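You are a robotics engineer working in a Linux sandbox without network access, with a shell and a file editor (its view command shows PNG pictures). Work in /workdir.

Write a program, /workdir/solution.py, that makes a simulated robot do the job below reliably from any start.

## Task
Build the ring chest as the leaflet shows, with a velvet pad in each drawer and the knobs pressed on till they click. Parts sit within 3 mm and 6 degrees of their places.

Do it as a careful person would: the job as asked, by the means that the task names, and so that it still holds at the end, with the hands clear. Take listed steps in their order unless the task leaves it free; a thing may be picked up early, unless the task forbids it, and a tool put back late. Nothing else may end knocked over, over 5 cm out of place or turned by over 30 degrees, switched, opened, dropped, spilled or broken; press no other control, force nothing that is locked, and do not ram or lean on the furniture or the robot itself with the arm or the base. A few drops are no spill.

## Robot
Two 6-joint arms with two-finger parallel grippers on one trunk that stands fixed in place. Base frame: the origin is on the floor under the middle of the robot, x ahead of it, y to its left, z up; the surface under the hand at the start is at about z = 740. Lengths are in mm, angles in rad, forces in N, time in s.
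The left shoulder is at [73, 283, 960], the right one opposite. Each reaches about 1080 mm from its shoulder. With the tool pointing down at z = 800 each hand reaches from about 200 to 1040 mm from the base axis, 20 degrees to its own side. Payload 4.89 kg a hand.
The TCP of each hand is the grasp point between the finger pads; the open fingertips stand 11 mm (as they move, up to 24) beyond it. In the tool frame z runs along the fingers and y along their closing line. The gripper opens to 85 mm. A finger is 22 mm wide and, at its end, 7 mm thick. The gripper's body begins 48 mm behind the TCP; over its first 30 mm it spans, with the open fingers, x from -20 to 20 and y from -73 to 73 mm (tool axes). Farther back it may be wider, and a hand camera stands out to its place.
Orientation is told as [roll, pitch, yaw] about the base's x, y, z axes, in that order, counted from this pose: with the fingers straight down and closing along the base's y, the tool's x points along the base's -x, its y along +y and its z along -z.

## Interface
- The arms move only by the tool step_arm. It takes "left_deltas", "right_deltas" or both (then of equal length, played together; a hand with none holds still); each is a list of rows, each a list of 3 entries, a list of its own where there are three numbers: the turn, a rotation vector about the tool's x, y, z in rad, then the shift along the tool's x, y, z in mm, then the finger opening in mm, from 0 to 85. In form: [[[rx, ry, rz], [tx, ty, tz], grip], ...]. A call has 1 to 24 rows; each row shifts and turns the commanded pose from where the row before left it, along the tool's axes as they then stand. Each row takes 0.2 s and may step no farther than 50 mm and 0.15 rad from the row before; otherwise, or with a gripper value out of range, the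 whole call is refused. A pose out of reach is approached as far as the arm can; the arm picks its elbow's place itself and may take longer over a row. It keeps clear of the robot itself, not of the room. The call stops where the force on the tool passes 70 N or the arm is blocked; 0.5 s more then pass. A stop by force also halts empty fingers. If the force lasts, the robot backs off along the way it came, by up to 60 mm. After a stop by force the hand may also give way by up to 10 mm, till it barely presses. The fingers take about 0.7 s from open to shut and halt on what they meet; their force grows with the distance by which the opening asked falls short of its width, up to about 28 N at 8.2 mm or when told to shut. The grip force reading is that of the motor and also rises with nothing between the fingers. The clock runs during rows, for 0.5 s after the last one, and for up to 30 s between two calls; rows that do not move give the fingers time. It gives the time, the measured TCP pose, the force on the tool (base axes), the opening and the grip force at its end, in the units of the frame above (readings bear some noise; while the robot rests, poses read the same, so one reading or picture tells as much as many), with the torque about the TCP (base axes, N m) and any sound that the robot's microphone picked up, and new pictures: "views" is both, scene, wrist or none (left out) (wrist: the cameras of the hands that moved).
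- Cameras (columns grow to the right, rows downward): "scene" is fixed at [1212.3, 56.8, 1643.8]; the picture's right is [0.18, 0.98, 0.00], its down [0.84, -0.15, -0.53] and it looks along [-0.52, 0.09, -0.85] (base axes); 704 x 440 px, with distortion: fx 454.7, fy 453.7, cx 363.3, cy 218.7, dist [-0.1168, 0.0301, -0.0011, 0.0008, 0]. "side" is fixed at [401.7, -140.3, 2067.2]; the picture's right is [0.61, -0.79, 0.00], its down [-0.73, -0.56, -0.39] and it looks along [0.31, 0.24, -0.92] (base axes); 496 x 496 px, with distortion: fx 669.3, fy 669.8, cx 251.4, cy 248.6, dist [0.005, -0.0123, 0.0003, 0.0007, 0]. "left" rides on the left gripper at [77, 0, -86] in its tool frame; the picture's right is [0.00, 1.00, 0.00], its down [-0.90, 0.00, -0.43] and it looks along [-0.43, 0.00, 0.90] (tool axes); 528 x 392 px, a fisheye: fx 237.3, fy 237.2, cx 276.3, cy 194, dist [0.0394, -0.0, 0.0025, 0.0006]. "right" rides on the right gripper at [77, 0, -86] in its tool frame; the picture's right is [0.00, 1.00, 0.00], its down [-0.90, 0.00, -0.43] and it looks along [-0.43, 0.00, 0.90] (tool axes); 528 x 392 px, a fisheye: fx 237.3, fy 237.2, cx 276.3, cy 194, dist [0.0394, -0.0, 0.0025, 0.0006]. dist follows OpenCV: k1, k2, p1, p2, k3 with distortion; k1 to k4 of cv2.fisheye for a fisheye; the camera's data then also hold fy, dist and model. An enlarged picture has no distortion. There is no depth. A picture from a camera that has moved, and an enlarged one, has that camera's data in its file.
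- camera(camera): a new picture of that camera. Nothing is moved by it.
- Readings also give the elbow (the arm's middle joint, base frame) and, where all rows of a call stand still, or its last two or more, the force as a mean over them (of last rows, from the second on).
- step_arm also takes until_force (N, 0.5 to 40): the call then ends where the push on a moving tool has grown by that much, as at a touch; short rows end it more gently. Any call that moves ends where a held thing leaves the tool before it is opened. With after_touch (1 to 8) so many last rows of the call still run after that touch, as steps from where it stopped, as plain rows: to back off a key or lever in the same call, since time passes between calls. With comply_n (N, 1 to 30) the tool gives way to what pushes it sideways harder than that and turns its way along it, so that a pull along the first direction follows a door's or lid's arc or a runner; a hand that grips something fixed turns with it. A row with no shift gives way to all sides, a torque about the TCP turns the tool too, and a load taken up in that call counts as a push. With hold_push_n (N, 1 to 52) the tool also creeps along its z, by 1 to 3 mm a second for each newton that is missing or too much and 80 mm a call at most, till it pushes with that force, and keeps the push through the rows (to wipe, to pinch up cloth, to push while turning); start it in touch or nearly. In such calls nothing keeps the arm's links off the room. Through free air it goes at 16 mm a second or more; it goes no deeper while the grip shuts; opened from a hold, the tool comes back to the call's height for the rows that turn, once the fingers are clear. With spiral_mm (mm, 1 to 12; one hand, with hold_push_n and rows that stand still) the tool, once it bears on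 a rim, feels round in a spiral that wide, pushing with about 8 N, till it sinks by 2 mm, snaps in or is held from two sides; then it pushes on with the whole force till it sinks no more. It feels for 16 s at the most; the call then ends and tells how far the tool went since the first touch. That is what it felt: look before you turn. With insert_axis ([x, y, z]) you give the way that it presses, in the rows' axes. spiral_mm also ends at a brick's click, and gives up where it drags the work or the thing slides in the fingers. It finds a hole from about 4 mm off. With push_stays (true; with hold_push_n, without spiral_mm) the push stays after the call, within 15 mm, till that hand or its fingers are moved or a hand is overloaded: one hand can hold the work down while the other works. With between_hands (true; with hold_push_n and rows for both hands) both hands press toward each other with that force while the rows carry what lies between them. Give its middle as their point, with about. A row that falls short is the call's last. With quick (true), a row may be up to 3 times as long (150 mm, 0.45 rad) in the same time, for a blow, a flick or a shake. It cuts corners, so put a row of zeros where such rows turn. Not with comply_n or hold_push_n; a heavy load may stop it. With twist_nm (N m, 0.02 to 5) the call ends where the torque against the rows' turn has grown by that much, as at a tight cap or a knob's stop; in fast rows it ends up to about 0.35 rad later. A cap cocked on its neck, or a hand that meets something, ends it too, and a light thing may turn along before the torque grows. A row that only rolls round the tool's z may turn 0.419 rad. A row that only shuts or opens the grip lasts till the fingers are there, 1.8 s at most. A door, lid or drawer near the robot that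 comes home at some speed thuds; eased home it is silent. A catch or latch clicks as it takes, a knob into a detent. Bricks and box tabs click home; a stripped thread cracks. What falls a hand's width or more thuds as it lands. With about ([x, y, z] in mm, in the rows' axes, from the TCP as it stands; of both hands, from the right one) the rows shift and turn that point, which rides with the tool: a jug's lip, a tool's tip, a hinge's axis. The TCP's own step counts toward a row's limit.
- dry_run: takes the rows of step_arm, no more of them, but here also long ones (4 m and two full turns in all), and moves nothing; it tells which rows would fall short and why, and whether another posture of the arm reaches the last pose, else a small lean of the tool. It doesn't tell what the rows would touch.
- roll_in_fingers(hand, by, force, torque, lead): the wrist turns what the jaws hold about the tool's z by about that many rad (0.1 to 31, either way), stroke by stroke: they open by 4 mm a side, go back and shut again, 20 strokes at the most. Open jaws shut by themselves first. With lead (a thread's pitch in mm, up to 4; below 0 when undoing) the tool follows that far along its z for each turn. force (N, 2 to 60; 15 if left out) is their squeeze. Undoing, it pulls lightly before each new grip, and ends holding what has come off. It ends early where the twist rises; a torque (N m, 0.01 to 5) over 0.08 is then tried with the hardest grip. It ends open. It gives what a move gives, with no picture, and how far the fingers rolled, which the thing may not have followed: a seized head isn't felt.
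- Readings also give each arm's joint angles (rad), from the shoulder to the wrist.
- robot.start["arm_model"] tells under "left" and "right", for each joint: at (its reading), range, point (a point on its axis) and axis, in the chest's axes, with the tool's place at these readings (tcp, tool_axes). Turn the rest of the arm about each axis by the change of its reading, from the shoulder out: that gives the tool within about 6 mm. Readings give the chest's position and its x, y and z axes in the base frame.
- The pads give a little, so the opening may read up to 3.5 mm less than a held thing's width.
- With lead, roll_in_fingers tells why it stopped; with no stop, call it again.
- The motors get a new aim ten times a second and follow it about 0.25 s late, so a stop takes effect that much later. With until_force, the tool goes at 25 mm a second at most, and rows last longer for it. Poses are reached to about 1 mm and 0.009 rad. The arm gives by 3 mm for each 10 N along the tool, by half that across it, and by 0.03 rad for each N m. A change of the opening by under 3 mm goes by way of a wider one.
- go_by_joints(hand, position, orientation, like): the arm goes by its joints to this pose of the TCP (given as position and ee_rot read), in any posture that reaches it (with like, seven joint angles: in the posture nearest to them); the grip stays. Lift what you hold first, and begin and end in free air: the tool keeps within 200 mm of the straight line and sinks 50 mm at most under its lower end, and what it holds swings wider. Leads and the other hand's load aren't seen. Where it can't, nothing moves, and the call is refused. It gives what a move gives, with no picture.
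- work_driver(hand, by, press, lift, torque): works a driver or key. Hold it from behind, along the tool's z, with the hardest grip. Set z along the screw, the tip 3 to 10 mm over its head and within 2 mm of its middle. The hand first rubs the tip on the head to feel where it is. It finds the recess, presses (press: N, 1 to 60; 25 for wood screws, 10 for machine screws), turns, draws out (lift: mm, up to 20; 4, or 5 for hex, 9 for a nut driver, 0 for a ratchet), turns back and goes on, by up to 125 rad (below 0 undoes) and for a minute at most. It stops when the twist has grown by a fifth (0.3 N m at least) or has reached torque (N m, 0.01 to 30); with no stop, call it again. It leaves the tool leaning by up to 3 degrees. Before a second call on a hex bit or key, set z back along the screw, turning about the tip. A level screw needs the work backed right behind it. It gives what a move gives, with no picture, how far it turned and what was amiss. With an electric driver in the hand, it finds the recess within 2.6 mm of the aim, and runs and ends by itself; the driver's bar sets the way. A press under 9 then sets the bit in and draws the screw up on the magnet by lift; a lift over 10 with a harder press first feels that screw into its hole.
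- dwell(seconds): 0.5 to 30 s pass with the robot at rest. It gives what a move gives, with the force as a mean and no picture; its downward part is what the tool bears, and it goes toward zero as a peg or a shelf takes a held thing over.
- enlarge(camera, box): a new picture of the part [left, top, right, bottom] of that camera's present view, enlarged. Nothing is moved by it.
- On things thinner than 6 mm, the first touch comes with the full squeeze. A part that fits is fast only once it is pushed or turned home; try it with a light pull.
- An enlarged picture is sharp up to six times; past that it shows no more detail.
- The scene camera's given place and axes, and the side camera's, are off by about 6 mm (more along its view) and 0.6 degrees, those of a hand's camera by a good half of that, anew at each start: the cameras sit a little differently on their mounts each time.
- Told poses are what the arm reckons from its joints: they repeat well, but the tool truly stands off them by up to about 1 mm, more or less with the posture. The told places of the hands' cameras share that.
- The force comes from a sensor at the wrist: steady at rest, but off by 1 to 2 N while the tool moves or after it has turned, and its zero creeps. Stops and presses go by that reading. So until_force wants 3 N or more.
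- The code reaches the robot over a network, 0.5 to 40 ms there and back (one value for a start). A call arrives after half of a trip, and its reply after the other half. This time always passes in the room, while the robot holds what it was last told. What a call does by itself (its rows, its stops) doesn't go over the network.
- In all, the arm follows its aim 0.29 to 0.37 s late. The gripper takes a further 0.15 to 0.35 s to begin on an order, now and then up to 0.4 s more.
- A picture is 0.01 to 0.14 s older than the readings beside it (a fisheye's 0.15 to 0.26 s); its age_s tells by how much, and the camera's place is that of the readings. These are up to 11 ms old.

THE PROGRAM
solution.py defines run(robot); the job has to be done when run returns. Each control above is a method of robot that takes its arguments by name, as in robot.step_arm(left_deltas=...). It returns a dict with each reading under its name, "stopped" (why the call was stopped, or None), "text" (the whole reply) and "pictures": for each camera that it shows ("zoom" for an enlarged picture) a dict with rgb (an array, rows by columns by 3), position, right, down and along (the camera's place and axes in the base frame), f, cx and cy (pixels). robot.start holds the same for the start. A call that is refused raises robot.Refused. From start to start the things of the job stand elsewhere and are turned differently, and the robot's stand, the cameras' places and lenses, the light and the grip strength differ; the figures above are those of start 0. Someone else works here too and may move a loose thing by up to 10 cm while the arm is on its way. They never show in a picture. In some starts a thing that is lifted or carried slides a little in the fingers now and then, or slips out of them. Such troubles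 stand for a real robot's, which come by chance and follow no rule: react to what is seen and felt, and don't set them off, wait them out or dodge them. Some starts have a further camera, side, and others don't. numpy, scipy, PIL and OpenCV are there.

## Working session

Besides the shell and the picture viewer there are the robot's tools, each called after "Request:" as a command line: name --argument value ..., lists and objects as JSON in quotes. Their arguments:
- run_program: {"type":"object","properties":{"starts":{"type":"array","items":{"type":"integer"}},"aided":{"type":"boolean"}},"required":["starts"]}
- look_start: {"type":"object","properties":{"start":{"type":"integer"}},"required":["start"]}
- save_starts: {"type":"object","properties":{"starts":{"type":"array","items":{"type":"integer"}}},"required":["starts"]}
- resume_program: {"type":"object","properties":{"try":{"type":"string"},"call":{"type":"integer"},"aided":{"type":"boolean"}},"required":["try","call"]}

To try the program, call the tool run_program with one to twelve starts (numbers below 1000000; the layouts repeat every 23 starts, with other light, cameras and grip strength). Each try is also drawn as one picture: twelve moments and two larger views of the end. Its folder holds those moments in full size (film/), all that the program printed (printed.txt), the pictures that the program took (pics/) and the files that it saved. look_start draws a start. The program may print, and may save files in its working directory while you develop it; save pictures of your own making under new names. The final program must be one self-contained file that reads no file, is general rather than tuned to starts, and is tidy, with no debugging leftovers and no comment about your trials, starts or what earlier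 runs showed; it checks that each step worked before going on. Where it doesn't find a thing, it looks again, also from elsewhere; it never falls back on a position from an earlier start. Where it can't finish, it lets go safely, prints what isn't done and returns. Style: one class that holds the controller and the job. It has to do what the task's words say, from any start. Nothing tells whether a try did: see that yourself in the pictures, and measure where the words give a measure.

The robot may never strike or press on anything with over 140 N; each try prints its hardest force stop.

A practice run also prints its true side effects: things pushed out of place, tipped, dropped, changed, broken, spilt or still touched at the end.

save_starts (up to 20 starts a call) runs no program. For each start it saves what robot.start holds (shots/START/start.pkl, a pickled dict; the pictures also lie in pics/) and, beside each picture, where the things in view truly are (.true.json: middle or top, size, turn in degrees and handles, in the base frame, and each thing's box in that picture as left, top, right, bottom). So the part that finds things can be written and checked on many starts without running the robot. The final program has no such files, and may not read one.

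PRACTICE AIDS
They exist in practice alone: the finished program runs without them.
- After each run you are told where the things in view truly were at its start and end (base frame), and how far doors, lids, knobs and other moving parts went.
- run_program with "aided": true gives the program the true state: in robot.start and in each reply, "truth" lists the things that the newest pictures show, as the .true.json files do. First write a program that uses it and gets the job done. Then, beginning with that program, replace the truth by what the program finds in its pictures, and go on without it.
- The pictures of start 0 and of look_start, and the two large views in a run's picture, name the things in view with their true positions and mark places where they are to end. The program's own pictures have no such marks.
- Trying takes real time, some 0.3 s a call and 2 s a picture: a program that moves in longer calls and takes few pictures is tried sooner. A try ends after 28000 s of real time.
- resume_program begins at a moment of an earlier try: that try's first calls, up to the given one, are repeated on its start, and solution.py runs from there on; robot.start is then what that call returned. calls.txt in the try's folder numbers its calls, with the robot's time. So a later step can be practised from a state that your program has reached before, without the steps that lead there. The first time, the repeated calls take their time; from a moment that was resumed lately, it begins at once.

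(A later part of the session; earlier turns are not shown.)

```bash
cd /workdir && wc -l src/main.py dev/*.py && sed -n 1,420p src/main.py
```

```text
 1258 src/main.py
   48 dev/ba.py
   34 dev/col.py
    8 dev/drift.py
   13 dev/e1.py
   36 dev/e2.py
   32 dev/e3.py
   27 dev/e4.py
   14 dev/e5.py
   15 dev/e6.py
   17 dev/e7.py
    8 dev/ed.py
   88 dev/fit.py
   15 dev/grip.py
   49 dev/lib.py
   57 dev/mock.py
   26 dev/rep.py
   16 dev/sheet.py
   22 dev/show.py
   24 dev/surv.py
   66 dev/wrap.py
 1873 total
"""Builds the ring chest: a pad in each drawer, the drawers in the case, the knobs on.

Poses are 4 x 4 matrices in mm, angles in degrees. A part's origin is the middle of its
underside, and its x points from the front to the back. A hand's origin is its TCP, its y
the closing line and its z the way back to the wrist. A block is a box, given as the map
from the cube -1..1 onto it.
"""
import contextlib
import itertools

import cv2
import numpy as np
from numpy.linalg import inv, norm
from scipy.ndimage import gaussian_filter1d
from scipy.optimize import least_squares
from scipy.spatial import ConvexHull
from scipy.spatial.transform import Rotation


def frame(x=0.0, y=0.0, z=0.0, heading=0.0, tilt=0.0, roll=0.0):
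    """A pose, or an array of poses. A positive tilt lifts the x axis."""
    values = np.stack(np.broadcast_arrays(x, y, z, roll, np.negative(tilt), heading), -1)
    flat = values.reshape(-1, 6).astype(float)
    poses = np.tile(np.eye(4), (len(flat), 1, 1))
    poses[:, :3, :3] = Rotation.from_euler("xyz", flat[:, 3:], degrees=True).as_matrix()
    poses[:, :3, 3] = flat[:, :3]
    return poses.reshape(values.shape[:-1] + (4, 4))


def coordinates(pose):
    """The arguments of frame that give this pose."""
    roll, pitch, heading = Rotation.from_matrix(pose[:3, :3]).as_euler("xyz", degrees=True)
    return np.array([*pose[:3, 3], heading, -pitch, roll])


def twist(motion):
    """The pose made by a rotation vector in rad and a shift."""
    pose = np.eye(4)
    pose[:3, :3] = Rotation.from_rotvec(motion[:3]).as_matrix()
    pose[:3, 3] = motion[3:]
    return pose


def turn_of(pose):
    return Rotation.from_matrix(pose[:3, :3]).as_rotvec()


def apply(pose, points):
    return points @ np.swapaxes(pose[..., :3, :3], -1, -2) + pose[..., None, :3, 3]


def unit(vectors):
    return vectors / (norm(vectors, axis=-1, keepdims=True) + 1e-12)


def lattice(x0, x1, y0, y1, spacing):
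    x, y = np.mgrid[x0:x1:spacing, y0:y1:spacing]
    return np.stack([x, y, 0.0 * x], -1)


def block(x0, x1, y0, y1, z0, z1):
    box = np.diag([abs(x1 - x0) / 2, abs(y1 - y0) / 2, abs(z1 - z0) / 2, 1.0])
    box[:3, 3] = (x0 + x1) / 2, (y0 + y1) / 2, (z0 + z1) / 2
    return box


def swell(blocks, margin):
    grown = np.array(blocks, float).reshape(-1, 4, 4)
    grown[:, :3, :3] *= 1 + margin / norm(grown[:, :3, :3], axis=1, keepdims=True)
    return grown


def gap(first, second):
    """A lower bound of the distance between two sets of blocks, at most 20 mm."""
    first, second = np.reshape(first, (-1, 4, 4)), np.reshape(second, (-1, 4, 4))
    apart = second[None, :, :3, 3] - first[:, None, :3, 3]
    spans = abs(first[:, None, :3, :3]).sum(3) + abs(second[None, :, :3, :3]).sum(3)
    i, j = np.nonzero((abs(apart) - spans).max(2) < 20)
    a, b = first[i, :3, :3], second[j, :3, :3]
    rows_a, rows_b = a.swapaxes(1, 2), b.swapaxes(1, 2)
    skew = np.cross(rows_a[:, :, None], rows_b[:, None]).reshape(-1, 9, 3)
    axes = unit(np.concatenate([rows_a, rows_b, skew], 1))
    free = abs(axes @ apart[i, j, :, None])[..., 0] - abs(axes @ a).sum(2) - abs(axes @ b).sum(2)
    return free.max(1).min(initial=20.0)


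def hidden(eye, points, blocks):
    """Which points lie in or behind one of the blocks."""
    into = inv(blocks)
    start = apply(into, eye[None])
    ray = apply(into, points) - start + 1e-12
    low, high = (-1 - start) / ray, (1 - start) / ray
    enter, leave = np.minimum(low, high).max(2), np.maximum(low, high).min(2)
    return ((enter < leave) & (enter < 1) & (leave > 0)).any(0)


def slab(x0, x1, y0, y1, z0, z1, bevel):
    """The corners of a box with bevelled edges."""
    box = block(x0, x1, y0, y1, z0, z1)
    return np.vstack([box[:3, 3] + CUBE * (box.diagonal()[:3] - bevel * (1 - axis))
                      for axis in np.eye(3)])


def lathe(*profile):
    """The corners of a solid of revolution, from pairs of radius and height."""
    angles = np.linspace(0, 2 * np.pi, 36, endpoint=False)
    return np.array([[r * np.cos(a), r * np.sin(a), z] for r, z in profile for a in angles])


CUBE = np.array(list(itertools.product((-1.0, 1.0), repeat=3)))
TOOL = np.diag([-1.0, 1.0, -1.0, 1.0])
SIDES = {"left": 1, "right": -1}
OTHER = {"left": "right", "right": "left"}

# The leaflet's drawers from the bottom up, and each one's place in the case.
SLOTS = {"green": frame(-4.1, 0, 6.0), "cream": frame(-4.1, 0, 40.4), "pink": frame(-4.1, 0, 74.8)}
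PAD_SEAT = frame(z=3.0)
KNOB_SEAT = frame(-39.0, 0, 15.0, tilt=90)
LID_TOP = 111.2

WALL = ((0, 3), (2.5, 3), (2.5, 29), (1.5, 30), (0, 30))
SOLIDS = {
    "case": [slab(-43.5, 43.5, -43, 43, 0, 6, 1), slab(-43.5, 40.5, -37, 37, 106.2, LID_TOP, 1),
             slab(-43.5, 34.9, -32.7, -29.7, 6, 106.2, 0.5),
             slab(-43.5, 34.9, 29.7, 32.7, 6, 106.2, 0.5),
             slab(34.9, 37.9, -32.7, 32.7, 6, 106.2, 0.5),
             slab(-43.5, 34.9, -29.7, 29.7, 37.4, 40.4, 0.5),
             slab(-43.5, 34.9, -29.7, 29.7, 71.8, 74.8, 0.5)],
    "drawer": [slab(-39, 39, -29, 29, 0, 3, 0.5)]
    + [np.array([(x, s * (29 - d), z) for x in (-39, 39) for d, z in WALL]) for s in (-1, 1)]
    + [np.array([(s * (39 - d), y, z) for y in (-26.5, 26.5) for d, z in WALL]) for s in (-1, 1)]
    + [apply(KNOB_SEAT, lathe((2, 0), (2, 5), (1, 6)))],
    "pad": [slab(-35.7, 35.7, -25.7, 25.7, 0, 7, 1.6)]
    + [slab(x - 9.75, x + 9.75, -9, 9, 5.3, 22, 3.4) for x in (-20, 0, 20)],
    "knob": [lathe((6, 0), (6, 1.55), (4.6, 2.55)), lathe((4.6, 2.55), (4.6, 5)),
             lathe((4.6, 5), (7.5, 7), (7.5, 14), (6, 15.55))],
}
BULK = {
    "case": np.array([block(-43.5, 43.5, -43, 43, 0, 6), block(-43.5, 40.5, -37, 37, 6, LID_TOP)]),
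    "drawer": np.array([block(-39, 39, -29, 29, 0, 30), block(-45, -39, -2, 2, 13, 17)]),
    "pad": np.array([block(-35.7, 35.7, -25.7, 25.7, 0, 7), block(-30, 30, -9, 9, 7, 22)]),
    "knob": np.array([block(-7.5, 7.5, -7.5, 7.5, 0, 15.6)]),
}

# What the fingers close on, along a part's x and along its y.
WIDTHS = {"case": (84, 74), "drawer": (78, 58), "pad": (59.5, 18), "knob": (15, 15)}
# Hand poses in the part's frame.
DRAWER_GRIPS = [frame(-27.1, 0, 25.0, tilt=25), frame(-28.7, 0, 25.1, tilt=33)]
PAD_GRIPS = [frame(0, 0, 33), frame(-4.4, 0, 34.8, tilt=12), frame(-9.5, 0, 35.4, tilt=24),
             frame(4.4, 0, 34.8, tilt=-12)]
KNOB_GRIPS = [frame(11.3, 0, 26.4, tilt=-50)]
FRONT_VIEW = frame(-215, 0, 175, tilt=25) @ frame(77, 0, -86)
PUSH = frame(-60.2, 0, 30.3, tilt=30)
GRIPS = {
    "case": [frame(heading=h) @ frame(0, 0, 108.7, tilt=t) for t in (0, 15, 30, 42) for h in (0, 180)],
    "drawer": DRAWER_GRIPS + [frame(heading=h) @ frame(-t / 5, 0, 25, tilt=t)
                              for t in (0, 25) for h in (0, 180)],
    "pad": PAD_GRIPS + [frame(-14, 0, 35, tilt=38)] + [frame(heading=90) @ grip for grip in (
        frame(0, 0, 28), frame(-6, 0, 30.5, tilt=20), frame(-11, 0, 30.7, tilt=38))],
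    "knob": KNOB_GRIPS,
}
# Turns about a part's own z that leave it the same.
SYMMETRY = {"case": [0], "drawer": [0], "pad": [0, 180], "knob": range(0, 360, 15)}

# How far a fit may turn (rad) and shift (mm) a part, as standard deviations.
LOOSE = np.array([0.01, 0.01, 0.1, 10, 10, 10])
ON_TABLE = np.array([1e-6, 1e-6, 0.3, 10, 10, 0.3])
UPRIGHT = np.array([0.002, 0.002, 0.3, 10, 10, 2.0])
NUDGED = np.array([1e-4, 1e-4, 0.004, 0.1, 3, 3])
PRESSED = np.array([0.002, 0.002, 0.01, 0.5, 3, 1])
IN_HAND = np.array([0.02, 0.3, 0.02, 5, 0.5, 5])
IN_SLOT = np.array([0.001, 0.001, 0.01, 5, 0.7, 0.3])

MISSES = (0, 0), (0, 0), (0, -1), (0, 1), (1, 0), (-1, 0)
HOVER = 70.0
SINK = 0.08
MARGIN = 4.0
PATIENCE = 6


class ChestBuilder:
    """The two arms, what their cameras have found, and the steps of the leaflet."""

    def __init__(self, robot):
        self.robot = robot
        self.reading = dict(robot.start)
        self.aim = {hand: self.pose(hand) for hand in SIDES}
        self.opening = {hand: 85.0 for hand in SIDES}
        self.level = {hand: 740.0 for hand in SIDES}
        self.mount, self.base = {}, {}
        for hand in SIDES:
            picture = robot.start["pictures"][hand]
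            camera = np.eye(4)
            axes = np.transpose([picture[key] for key in ("right", "down", "along")])
            camera[:3, :3] = Rotation.from_matrix(axes).as_matrix()
            camera[:3, 3] = picture["position"]
            self.mount[hand] = inv(self.pose(hand)) @ camera
            self.base[hand] = np.add(robot.start["chest position"],
                                     robot.start["arm_model"][hand]["point"][0])
        self.edges = {}
        self.calibrated = set()
        self.parts = {}
        self.held = {}
        self.leaflet = np.zeros((0, 4, 4))
        self.table = None
        self.worker = None
        self.holding_case = False
        self.filled, self.lined, self.shelved, self.closed, self.knobbed = (set() for _ in range(5))
        self.origin = {}

    # ------------------------------------------------------------------ the job

    def run(self):
        troubles = 0
        while self.steps_left() and troubles < PATIENCE:
            try:
                self.survey()
                self.calibrate()
                self.take_step()
            except (RuntimeError, self.robot.Refused) as trouble:
                print("Trouble:", trouble)
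                troubles += 1
            self.withdraw()
        for what, _, _ in self.steps_left():
            print("Not done:", what)

    def steps_left(self):
        """The leaflet's steps that are still to do, in its order."""
        steps = []
        for colour in SLOTS:
            if colour not in self.lined:
                steps.append((f"the pad in the {colour} drawer", self.line_drawer, colour))
            if colour not in self.closed:
                steps.append((f"the {colour} drawer in the case", self.shelve_drawer, colour))
        return steps + [(f"the knob on the {colour} drawer", self.mount_knob, colour)
                        for colour in SLOTS if colour not in self.knobbed]

    def take_step(self):
        _, action, colour = self.steps_left()[0]
        action(colour)

    def line_drawer(self, colour):
        """Lowers a pad into the drawer."""
        if colour in self.filled:
            self.check_lining(colour)
            return
        seats = self.part(colour) @ PAD_SEAT @ frame(heading=SYMMETRY["pad"])

        def seat_for(hand, grip):
            for seat in seats:
                poses = frame(z=[0, 35, HOVER]) @ seat @ grip
                if self.is_clear(hand, poses, 23, skip=[colour]):
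                    return seat
            return None

        hand = self.fetch(self.nearest("pad", seats[0]), PAD_GRIPS,
                          lambda hand, grip: seat_for(hand, grip) is not None)
        seat = seat_for(hand, inv(self.held[hand][1]))
        if seat is None:
            raise RuntimeError("the pad can't be brought to the drawer")
        seat = inv(self.parts[colour]) @ seat
        self.travel(hand, self.carrying(hand, self.parts[colour] @ seat @ frame(z=35)))
        view = self.look(hand, self.bulk(colour), self.load(hand))
        self.check_held(hand, view)
        drawer = self.locate(colour, view)
        self.align(hand, drawer @ seat @ frame(z=31), [0, 0, 4])
        self.move(hand, [frame(z=-32) @ self.aim[hand]], pace=4, until_force=4)
        height = (inv(drawer @ seat) @ self.pose(hand) @ self.held[hand][1])[2, 3]
        if height > 5:
            self.move(hand, [frame(z=38 - height) @ self.aim[hand]])
            raise RuntimeError(f"the pad stopped {height:.0f} mm above the drawer's floor")
        self.release(hand, 23)
        self.move(hand, [frame(z=HOVER) @ self.aim[hand]])
        self.filled.add(colour)
        self.check_lining(colour, hand)

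    def check_lining(self, colour, hand=None):
        """Looks whether the pad lies flat on the drawer's floor."""
        if hand is None:
            hand, pose, grip = next(self.takers(colour, self.parts[colour]))
            self.travel(hand, pose @ grip @ frame(z=HOVER), 85)
        view = self.look(hand, self.bulk(colour))
        drawer = self.locate(colour, view)
        seat = drawer @ PAD_SEAT
        walls = drawer @ np.array([block(-39, -36.5, -29, 29, 0, 30), block(36.5, 39, -29, 29, 0, 30),
                                   block(-39, 39, -29, -26.5, 0, 30), block(-39, 39, 26.5, 29, 0, 30)])
        if self.fit("pad", seat, view, [0.01, 0.01, 0.01, 0.5, 0.5, 0.4], 1.5, walls, seat)[1] < 0.5:
            raise RuntimeError(f"the pad doesn't lie flat in the {colour} drawer")
        self.lined.add(colour)

    def shelve_drawer(self, colour):
        """Slides the drawer into its slot and pushes it home."""
        if colour not in self.shelved:
            self.insert_drawer(colour)
            self.push_home(colour, 35)
        self.close_drawer(colour)

    def close_drawer(self, colour):
        """Looks whether the drawer is home, and pushes it there if it isn't."""
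        for _ in range(3):
            proud = self.standing_out(colour, self.look_at_front())
            if proud < 1.5:
                self.closed.add(colour)
                return
            self.closed.discard(colour)
            self.push_home(colour, proud)
        raise RuntimeError(f"the {colour} drawer doesn't go home")

    def insert_drawer(self, colour):
        """Carries the drawer more than half way into its slot, and lets it go."""
        self.arrange_case()
        hand = self.worker
        self.look_at_front()
        self.fetch(colour, DRAWER_GRIPS, lambda taker, grip: taker == hand)
        slot = SLOTS[colour] @ frame(z=0.7)
        self.travel(hand, self.carrying(hand, self.parts["case"] @ slot @ frame(-92)))
        self.hold_case(12)
        for miss in MISSES:
            view = self.look(hand, self.load(hand), self.bulk("case"))
            self.check_held(hand, view)
            case = self.locate("case", view, NUDGED)
            self.align(hand, case @ slot @ frame(-82, *miss), -5 * case[:3, 0])
            ahead = frame(*case[:3, 0] * 47) @ self.aim[hand]
            self.move(hand, [ahead], pace=4, until_force=6)
            if norm(self.pose(hand)[:3, 3] - ahead[:3, 3]) < 4:
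                break
            self.move(hand, [frame(*case[:3, 0] * -57) @ ahead], pace=8, rest=3)
        else:
            raise RuntimeError(f"the {colour} drawer meets something on its way in")
        self.release(hand, 68)
        self.shelved.add(colour)
        self.move(hand, [frame(*case[:3, 0] * -50) @ frame(z=15) @ self.aim[hand]])

    def push_home(self, colour, proud):
        """Pushes the drawer's front with the fingertips, one on each side of the stud."""
        hand = self.worker
        touch = self.parts["case"] @ SLOTS[colour] @ frame([-proud - 24, 3, -30]) @ PUSH
        self.travel(hand, touch[0], 26)
        self.hold_case(12)
        self.move(hand, [touch[1]], pace=4, until_force=6)
        self.move(hand, [touch[2]])

    def mount_knob(self, colour):
        """Presses a knob on the drawer's stud while the other hand holds the case down."""
        self.arrange_case()
        hand = self.worker
        self.close_drawer(colour)
        self.fetch(self.nearest("knob", self.parts["case"]), KNOB_GRIPS, lambda taker, grip: taker == hand)
        seat = SLOTS[colour] @ KNOB_SEAT
        self.travel(hand, self.carrying(hand, self.parts["case"] @ seat @ frame(24, 0, 18)))
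        self.hold_case(20)
        for miss in MISSES:
            view = self.look(hand, self.bulk("case"))
            case = self.locate("case", view, PRESSED)
            home = case @ SLOTS[colour]
            drawer, match = self.fit(colour, home, view, IN_SLOT / 4, 1, self.insides(), home)
            if match < 0.4:
                raise RuntimeError(f"the stud of the {colour} drawer isn't seen")
            self.check_held(hand)
            self.align(hand, self.spun(hand, drawer @ KNOB_SEAT @ frame(*miss, 9)), -4 * case[:3, 0])
            pressed = frame(*case[:3, 0] * 14) @ self.aim[hand]
            if "snap" in self.move(hand, [pressed], pace=2, until_force=9)["text"]:
                break
            self.move(hand, [frame(*case[:3, 0] * -23) @ pressed], pace=6)
            self.travel(hand, self.carrying(hand, case @ seat @ frame(24, 0, 18)))
        else:
            raise RuntimeError(f"the knob doesn't click on the {colour} drawer")
        self.release(hand, 26)
        self.move(hand, [frame(*case[:3, 0] * -25) @ self.aim[hand]], pace=10)
        self.knobbed.add(colour)
        self.close_drawer(colour)

    def spun(self, hand, knob):
        """The knob's pose, spun about its axis so that the hand holding it is level."""
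        poses = knob @ frame(heading=np.arange(-30, 30, 0.25))
        return poses[abs((poses @ inv(self.held[hand][1]))[:, 2, 1]).argmin()]

    # ------------------------------------------------------------------ the case

    def hold_pose(self, hand, case):
        """Where this hand can bear on the lid, or None."""
        lid = (case @ frame(z=LID_TOP))[:3, 3]
        reach = lid - self.base[hand]
        for tilt, turn in itertools.product((0, 12, 24), (0, 40, -40)):
            heading = np.degrees(np.arctan2(reach[1], reach[0])) + turn * SIDES[hand]
            pose = frame(*lid, heading) @ frame(z=11 * np.sin(np.radians(tilt)), tilt=tilt) @ frame(z=23.5)
            press = case @ SLOTS["pink"] @ KNOB_SEAT @ frame([0, 24], 0, [0, 18]) @ KNOB_GRIPS[0]
            poses = frame(z=[-10, 25]) @ pose
            if (self.is_clear(hand, poses, 30, skip=["case"]) and
                    gap(self.body(hand, poses, 30), self.body(OTHER[hand], press, 15)) >= 20):
                return pose
        return None

    def hold_case(self, force):
        """The second hand bears on the lid until the step is over."""
        if self.holding_case:
            return
        hand = OTHER[self.worker]
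        pose = self.hold_pose(hand, self.parts["case"])
        if pose is None:
            raise RuntimeError("the second hand can't reach the case")
        self.travel(hand, frame(z=12) @ pose, 30)
        self.holding_case = force
        if not self.move(hand, [frame(z=-5) @ pose], pace=3, until_force=4)["stopped"]:
            raise RuntimeError("the lid wasn't felt under the fingers")
        down = (pose @ TOOL)[2, :3] * -1
        self.move(hand, [], rest=15, hold_push_n=force, push_stays=True, insert_axis=down.tolist())

    def is_workable(self, hand, case, margin):
        """Whether the hand could do the rest of the job with the case standing so."""
        forecourt = case @ block(-140, 45, -48, 48, 0, 110)
        if self.inland(apply(forecourt, CUBE)).min() < margin:
            return False
        others = self.others("case")
        if gap(forecourt, others) < margin:
            return False
        for slot in SLOTS.values():
            poses = np.concatenate([case @ slot @ frame([-95, -30]) @ DRAWER_GRIPS[0],
                                    case @ slot @ KNOB_SEAT @ frame([0, 24], 0, [0, 18]) @ KNOB_GRIPS[0]])
            if not self.is_clear(hand, poses, 58, skip=["case"], margin=margin, stretch=800 - margin):
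```

```bash
cd /workdir && sed -n 420,830p src/main.py
```

```text
            if not self.is_clear(hand, poses, 58, skip=["case"], margin=margin, stretch=800 - margin):
                return False
        return (self.is_clear(hand, case @ FRONT_VIEW[None], 85, skip=["case"])
                and self.hold_pose(OTHER[hand], case) is not None)

    def arrange_case(self):
        """Turns and shifts the case, if need be, so that both hands can work at it."""
        case = self.part("case")
        if self.worker is None:
            drawers = [self.parts[colour][1, 3] for colour in SLOTS if colour in self.parts]
            self.worker = "left" if sum(drawers) > 0 else "right"
        if self.is_workable(self.worker, case, MARGIN):
            return
        takers = [(hand, grip) for grip in GRIPS["case"] for hand in SIDES
                  if self.can_take(hand, "case", case, grip)]
        spots = self.spots(20)
        headings = SIDES[self.worker] * np.arange(-75, 16, 15)
        sites = frame(spots[:, :1], spots[:, 1:], case[2, 3], headings).reshape(-1, 4, 4)
        cost = norm(sites[:, :2, 3] - case[:2, 3], axis=1) + np.tile(abs(abs(headings) - 30), len(spots))
        most = self.within_reach(None)
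        for site in sites[np.argsort(cost)]:
            if self.is_workable(self.worker, site, 15) and self.within_reach(site) == most:
                for hand, grip in takers:
                    if self.can_take(hand, "case", site, grip):
                        self.pick(hand, "case", case, grip)
                        self.put_down(hand, site)
                        self.park(OTHER[self.worker])
                        return
        raise RuntimeError("there is no place where both hands can work at the case")

    def within_reach(self, site):
        """How many loose parts can be taken with the case at this site, or with no case."""
        parts = self.parts
        self.parts = {name: pose for name, pose in parts.items() if name != "case"}
        loose = list(self.parts.items())
        if site is not None:
            self.parts["case"] = site
        count = sum(any(self.takers(name, pose, DRAWER_GRIPS if name in SLOTS else None))
                    for name, pose in loose)
        self.parts = parts
        return count

    def look_at_front(self):
        hand = self.worker
        self.travel(hand, self.parts["case"] @ FRONT_VIEW, 85)
        view = self.look(hand, self.bulk("case"), self.parts["case"] @ block(-85, 0, -30, 30, 6, 36)[None])
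        self.locate("case", view, UPRIGHT)
        return view

    def insides(self):
        return self.parts["case"] @ block(-41.5, 43, -39, 39, 1, LID_TOP - 1)[None]

    def standing_out(self, colour, view):
        """How far a drawer stands out of its slot."""
        home = self.parts["case"] @ SLOTS[colour]
        fits = [self.fit(colour, home @ frame(-proud), view, IN_SLOT, 2, self.insides(), home)
                for proud in range(0, 44, 4)]
        drawer, match = max(fits, key=lambda fit: fit[1])
        if match < 0.4:
            raise RuntimeError(f"the {colour} drawer isn't seen in its slot")
        return -(inv(home) @ drawer)[0, 3]

    # ------------------------------------------------------------------ handling

    @staticmethod
    def kind(name):
        return "drawer" if name in SLOTS else name.split()[0]

    def part(self, name):
        if name not in self.parts:
            raise RuntimeError(f"the {name} {self.kind(name) * (name in SLOTS)} isn't to be seen")
        return self.parts[name]

    def nearest(self, kind, pose):
        names = [name for name in self.parts if self.kind(name) == kind]
        if not names:
            raise RuntimeError(f"no loose {kind} is to be seen")
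        return min(names, key=lambda name: norm(self.parts[name][:3, 3] - pose[:3, 3]))

    def width(self, name, grip):
        return WIDTHS[self.kind(name)][int(abs(grip[1, 1]) > 0.7)]

    def can_take(self, hand, name, pose, grip):
        grasp = pose @ grip
        poses = np.concatenate([grasp @ frame(z=[0, 20, 45, HOVER]), frame(z=[15]) @ grasp])
        return self.is_clear(hand, poses, self.width(name, grip) + 11, skip=[name])

    def takers(self, name, pose, grips=None, suits=lambda hand, grip: True):
        """Yields each hand, pose of the part and grip by which it can be taken."""
        kind = self.kind(name)
        poses = pose @ frame(heading=SYMMETRY[kind])
        for grip, hand in itertools.product(grips or GRIPS[kind], SIDES):
            if suits(hand, grip):
                strain = self.arm(hand, poses @ grip)[0]
                for turned in poses[np.argsort(strain)[:(strain < 1).sum()]]:
                    if self.can_take(hand, name, turned, grip):
                        yield hand, turned, grip

    def fetch(self, name, grips, suits):
        """Picks the part up in a way that suits, moving it nearer first if need be."""
        way = next(self.takers(name, self.part(name), grips, suits), None)
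        if way is None:
            self.relay(name, grips, suits)
            way = next(self.takers(name, self.parts[name], grips, suits), None)
        if way is None:
            raise RuntimeError(f"the {name} can't be taken")
        self.pick(way[0], name, *way[1:])
        return way[0]

    def relay(self, name, grips, suits):
        """Sets the part down at the nearest free spot from which it can be taken as wanted."""
        pose = self.parts[name]
        firsts = list(self.takers(name, pose))
        if firsts:
            hand = firsts[0][0]
            for spot in self.resting_places(hand, name, pose):
                first = next((way for way in firsts if way[0] == hand and
                              self.can_take(hand, name, spot @ inv(pose) @ way[1], way[2])), None)
                nearby = frame([0, 10, 0, 0], [0, 0, 10, -10]) @ spot
                if first and all(next(self.takers(name, near, grips, suits), None) for near in nearby):
                    self.pick(hand, name, *first[1:])
                    self.put_down(hand, spot @ inv(pose) @ first[1])
                    return
        raise RuntimeError(f"the {name} is out of reach")

    def resting_places(self, hand, name, pose):
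        """Yields poses on the free table, the nearest first."""
        spots = self.spots(30)
        others = self.others(name)
        if self.worker and "case" in self.parts:
            others = np.concatenate([others, self.parts["case"] @ block(-150, 0, -50, 50, 0, 110)[None]])
        upright = frame(*-pose[:2, 3]) @ pose
        for x, y in spots[np.argsort(norm(spots - pose[:2, 3], axis=1))]:
            for heading in (0, 45, -45, 90, -90, 135, -135, 180):
                spot = frame(x, y, 0, heading) @ upright
                if gap(spot @ BULK[self.kind(name)], others) >= 20:
                    yield spot

    def pick(self, hand, name, pose, grip):
        width = self.width(name, grip)
        opening = width + 11
        self.park(OTHER[hand])
        self.parts[name] = pose
        self.travel(hand, pose @ grip @ frame(z=HOVER), opening)
        pose = self.locate(name, self.look(hand, self.bulk(name)))
        self.move(hand, [pose @ grip @ frame(z=25)], rest=0)
        self.insist(self.move(hand, [pose @ grip], pace=5, until_force=8))
        self.grip(hand, max(width - 10, 0))
        felt = self.reading[hand + "_gripper_width"]
        if not width - 4 < felt < width + 2:
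            self.grip(hand, opening)
            self.move(hand, [self.aim[hand] @ frame(z=HOVER)])
            raise RuntimeError(f"the fingers closed to {felt:.0f} mm on the {name}")
        self.held[hand], self.origin[hand] = (name, inv(grip)), pose
        del self.parts[name]
        self.insist(self.move(hand, [frame(z=8) @ self.aim[hand]], pace=4))

    def put_down(self, hand, pose):
        name = self.held[hand][0]
        self.travel(hand, self.carrying(hand, frame(z=8) @ pose))
        self.move(hand, [self.carrying(hand, frame(z=-1) @ pose)], pace=2, until_force=4)
        self.release(hand, self.width(*self.held[hand]) + 11)
        self.parts[name] = pose
        self.move(hand, [self.aim[hand] @ frame(z=HOVER)])

    def release(self, hand, opening):
        del self.held[hand]
        self.grip(hand, opening)

    def carrying(self, hand, pose):
        """The hand's pose that brings what it holds to this pose."""
        return pose @ inv(self.held[hand][1])

    def check_held(self, hand, view=None):
        """Measures how the part really sits in the fingers. Gives how far it has slid."""
        view = view or self.look(hand, self.load(hand))
        name, seat = self.held[hand]
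        pose, match = self.fit(self.kind(name), view["pose"] @ seat, view, IN_HAND, 8, pivot=view["pose"])
        if match < 0.4:
            raise RuntimeError(f"the {name} isn't seen in the fingers")
        self.held[hand] = name, inv(view["pose"]) @ pose
        corners = SOLIDS[self.kind(name)][0]
        return norm(apply(pose, corners) - apply(view["pose"] @ seat, corners), axis=1).max()

    def withdraw(self):
        """Sets down whatever is held and takes both hands away."""
        if self.holding_case:
            hand = OTHER[self.worker]
            above = frame(z=40) @ self.aim[hand]
            if self.move(hand, [above], pace=6)["stopped"]:
                self.move(hand, [above], pace=6)
            self.aim[hand] = self.pose(hand)
            self.holding_case = False
        for hand in sorted(SIDES, key=lambda hand: (hand in self.held, hand == self.worker)):
            try:
                if hand in self.held:
                    self.put_down(hand, self.origin[hand])
                self.park(hand)
            except (RuntimeError, self.robot.Refused) as trouble:
                print("Trouble:", trouble)
                self.escape(hand)

    def escape(self, hand):
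        """Lowers a load till it rests, lets it go, and draws the hand back along its fingers."""
        if hand in self.held:
            fall = apply(self.load(hand), CUBE)[..., 2].min() - self.level[hand]
            with contextlib.suppress(RuntimeError):
                self.move(hand, [frame(z=-fall - 2) @ self.aim[hand]], pace=4, until_force=4)
                self.release(hand, self.width(*self.held[hand]) + 11)
        back = self.aim[hand] @ frame(z=50)
        self.move(hand, [back, frame(z=max(930 - back[2, 3], 0)) @ back], pace=5, until_force=10)

    # ------------------------------------------------------------------ moving

    def pose(self, hand):
        pose = np.eye(4)
        pose[:3, :3] = Rotation.from_euler("xyz", self.reading[hand + "_ee_rot"]).as_matrix()
        pose[:3, 3] = self.reading[hand + "_position"]
        return pose

    def between(self, hand, start, end, pace, turn=7.0):
        """Poses on the straight way from start to end, turning the way the wrist allows."""
        ends = np.array([coordinates(start), coordinates(end)])
        reach = ends[:, :2] - self.base[hand][:2]
        azimuth = np.degrees(np.arctan2(reach[:, 1], reach[:, 0])) + 10 * SIDES[hand]
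        ends[:, 3] = azimuth + (ends[:, 3] - azimuth + 180) % 360 - 180
        change = ends[1] - ends[0]
        count = int(max(norm(change[:3]) / pace, norm(change[3:]) / turn)) + 1
        return frame(*np.linspace(ends[0], ends[1], count + 1)[1:].T)

    def move(self, hand, corners, opening=None, pace=30.0, rest=2, **options):
        """Moves straight from corner to corner, by pace mm a row. Gives the last reply."""
        if opening is not None:
            self.opening[hand] = float(opening)
        poses = []
        for start, end in zip([self.aim[hand]] + corners, corners):
            poses += [start] * bool(poses) + list(self.between(hand, start, end, pace))
        poses += [poses[-1] if poses else self.aim[hand]] * rest
        for first in range(0, len(poses), 24):
            chain = np.array([self.aim[hand]] + poses[first:first + 24]) @ TOOL
            rows = [[turn_of(step).tolist(), step[:3, 3].tolist(), self.opening[hand]]
                    for step in inv(chain[:-1]) @ chain[1:]]
            reply = self.robot.step_arm(**{hand + "_deltas": rows}, **options)
            self.reading.update(reply)
            self.aim[hand] = self.pose(hand) if reply["stopped"] else chain[-1] @ TOOL
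            if reply["stopped"]:
                break
        if hand in self.held:
            name = self.held[hand][0]
            if reply[hand + "_gripper_width"] < self.width(*self.held[hand]) - 6:
                del self.held[hand]
                raise RuntimeError(f"the {name} slipped out of the fingers")
        return reply

    def grip(self, hand, opening):
        self.move(hand, [], opening, rest=1)

    @staticmethod
    def insist(reply):
        if reply["stopped"]:
            raise RuntimeError(f"a move was stopped: {reply['stopped']}")

    def align(self, hand, goal, back):
        """Brings the held part to the goal, and again if it has slid in the fingers meanwhile."""
        for _ in range(3):
            self.settle(hand, goal, back)
            if self.check_held(hand) < 0.8:
                return

    def settle(self, hand, goal, back):
        """Closes in on the goal. Each try comes the same way from back, as the joints stick."""
        aim = self.carrying(hand, goal)
        for _ in range(6):
            lead = frame(*back) @ aim
            swing = lead @ frame(0, 2.5, 0, 0.8, 0.8, -0.8)
            self.insist(self.move(hand, [swing, lead, aim], pace=5, rest=4))
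            error = inv(self.pose(hand) @ self.held[hand][1]) @ goal
            miss = goal[:3, :3] @ error[:3, 3]
            if norm(np.cross(miss, unit(np.array(back)))) < 0.3 and norm(turn_of(error)) < 0.007:
                return
            aim = goal @ twist(0.7 * np.r_[turn_of(error), error[:3, 3]]) @ inv(goal) @ aim

    def park(self, hand):
        home = frame(600, 540 * SIDES[hand], 1030)
        if norm(self.aim[hand][:3, 3] - home[:3, 3]) > 10:
            self.travel(hand, home, 85)

    def travel(self, hand, goal, opening=None):
        """Goes to the goal by the first way that is clear."""
        start = self.aim[hand]
        width = self.reading[hand + "_gripper_width"]
        widths = {width, opening or width}
        for margin in (15, 6):
            for corners in self.routes(hand, start, goal):
                poses = np.concatenate([self.between(hand, a, b, 10) for a, b in zip([start] + corners, corners)])
                midway = norm(poses[:, None, :3, 3] - [start[:3, 3], goal[:3, 3]], axis=2).min(1) > 3 * margin
                if all(self.is_clear(hand, some, width, margin=least, travelling=True)
                       for some, least in ((poses[midway], margin), (poses[~midway], 2.5))
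                       for width in widths if len(some)):
                    self.insist(self.move(hand, corners, opening, 20 if hand in self.held else 40, rest=3))
                    self.aim[hand] = frame(*(self.pose(hand) - goal)[:3, 3] / 2) @ goal
                    self.aim[hand] = self.aim[hand] @ twist([*turn_of(inv(goal) @ self.pose(hand)) / 4, 0, 0, 0])
                    if norm(self.pose(hand)[:3, 3] - goal[:3, 3]) > 5:
                        self.aim[hand] = self.pose(hand)
                        raise RuntimeError(f"the {hand} hand fell short of its goal")
                    return
        raise RuntimeError(f"there is no clear way for the {hand} hand")

    def routes(self, hand, start, goal):
        """Yields ways as lists of corners, the best first.

        A load is carried low and as it stood, and is turned and raised near its goal.
        """
        def at(pose, place):
            return frame(*(place - pose[:2, 3])) @ pose

        if hand in self.held:
            spots = np.vstack([goal[:2, 3], start[:2, 3], self.spots(35)])
            cost = norm(spots - start[:2, 3], axis=1) + 2 * norm(spots - goal[:2, 3], axis=1)
            for spot in spots[np.argsort(cost)[:120]]:
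                yield [at(start, spot), at(goal, spot), goal]
        else:
            yield [goal]
        for rise, pull in itertools.product((20, 32, 60, 100, 150, 210, 280), (0, 70, 150)):
            height = min(start[2, 3], goal[2, 3]) + rise
            corners = []
            for pose in (start, goal):
                inward = unit(self.base[hand][:2] - pose[:2, 3])
                corners.append(frame(*pull * inward, max(height - pose[2, 3], 0)) @ pose)
            yield corners + [goal]

    # ------------------------------------------------------------------ room

    def arm(self, hand, poses, stretch=806.0):
        """For each pose of the hand: the arm's strain (1 at a limit), and its links' blocks."""
        side, base, up = SIDES[hand], self.base[hand], poses[:, :3, 2]
        wrist = poses[:, :3, 3] + 242.1 * up
        reach = (wrist - base)[:, :2]
        azimuth = (np.arctan2(reach[:, 1], reach[:, 0])
                   + np.arcsin(side * 134 / np.maximum(norm(reach, axis=1), 134)))
        across = np.stack([-np.sin(azimuth), np.cos(azimuth), 0 * azimuth], 1)
        link = unit(np.cross(across, up))
        knuckle = wrist - 100 * link
        cuff = knuckle + side * 134 * across
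        span = norm(cuff - base, axis=1, keepdims=True)
        along = np.minimum((425 ** 2 - 392.2 ** 2 + span ** 2) / (2 * span), 425)
        way = (cuff - base) / span
        elbow = base + along * way + np.sqrt(425 ** 2 - along ** 2) * np.cross(way, across)
        spin = np.arccos(np.clip((link * poses[:, :3, 0]).sum(1), -1, 1))
        strain = np.max([span[:, 0] / stretch, spin / 2.85, abs((across * up).sum(1)) / 0.85], 0)
        links = []
        for a, b, side_way in ((elbow, cuff, across), (cuff, knuckle, link),
                               (knuckle, wrist, across), (wrist, wrist - 90 * up, link)):
            axis = unit(b - a)
            columns = [(b - a) / 2 + 52 * axis, 42 * side_way, 42 * np.cross(axis, side_way), (a + b) / 2]
            box = np.tile(np.eye(4), (len(poses), 1, 1))
            box[:, :3] = np.stack(columns, 2)
            links.append(box)
        return strain, np.stack(links, 1)

    @staticmethod
    def gripper(opening):
        """The gripper's blocks; the last is its camera."""
        half = opening / 2
        tip = -np.interp(opening, [18, 40, 58, 70, 85], [24, 22.6, 19.2, 16, 11])
        palm = max(66, half + 32)
        blocks = []
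        for s in (-1, 1):
            blocks += [block(-11, 11, s * half, s * (half + 7), tip, tip + 38),
                       block(-8, 8, s * half, s * (half + 13.5), tip + 6, tip + 43),
                       block(-20, 20, s * half, s * (half + 32), tip + 45, 55)]
        return np.array(blocks + [block(-20, 20, -palm, palm, 55, 100), block(28, 57, -18, 18, 83, 122),
                                  block(-102, -36, -15, 15, 82, 128)])

    def body(self, hand, poses, opening):
        return np.concatenate([poses[:, None] @ self.gripper(opening), self.arm(hand, poses)[1]], 1)

    def bulk(self, name):
        """The blocks of a part where it stands; the case's take in its studs and knobs."""
        blocks = [BULK[self.kind(name)]]
        if name == "case":
            blocks += [SLOTS[colour] @ BULK["drawer"][1:] for colour in self.shelved]
            blocks += [SLOTS[colour] @ KNOB_SEAT @ BULK["knob"] for colour in self.knobbed]
        return self.parts[name] @ np.concatenate(blocks)

    def load(self, hand):
        name, seat = self.held[hand]
        return self.pose(hand) @ seat @ BULK[self.kind(name)]

    def others(self, *skip):
        """The blocks of everything on the table but these parts."""
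        return np.concatenate([self.leaflet] + [self.bulk(name) for name in self.parts if name not in skip])

    def is_clear(self, hand, poses, opening, skip=(), margin=MARGIN, stretch=806.0, travelling=False):
        """Whether the hand reaches these poses and touches nothing there.

        When travelling, its load and the other arm count too.
        """
        if self.arm(hand, poses, stretch)[0].max() >= 1:
            return False
        blocks = self.body(hand, poses, opening)
        room = [self.others(*skip), block(0, 2000, -2000, 2000, 0, self.level[hand] - margin)[None]]
        if travelling:
            room.append(swell(self.body(OTHER[hand], self.aim[OTHER[hand]][None], 30), 10))
            if hand in self.held:
                name, seat = self.held[hand]
                blocks = np.concatenate([blocks, poses[:, None] @ seat @ BULK[self.kind(name)]], 1)
        return gap(blocks, np.concatenate(room)) >= margin

    def inland(self, points):
        """How far the points lie inside the rim of the table that was seen."""
```

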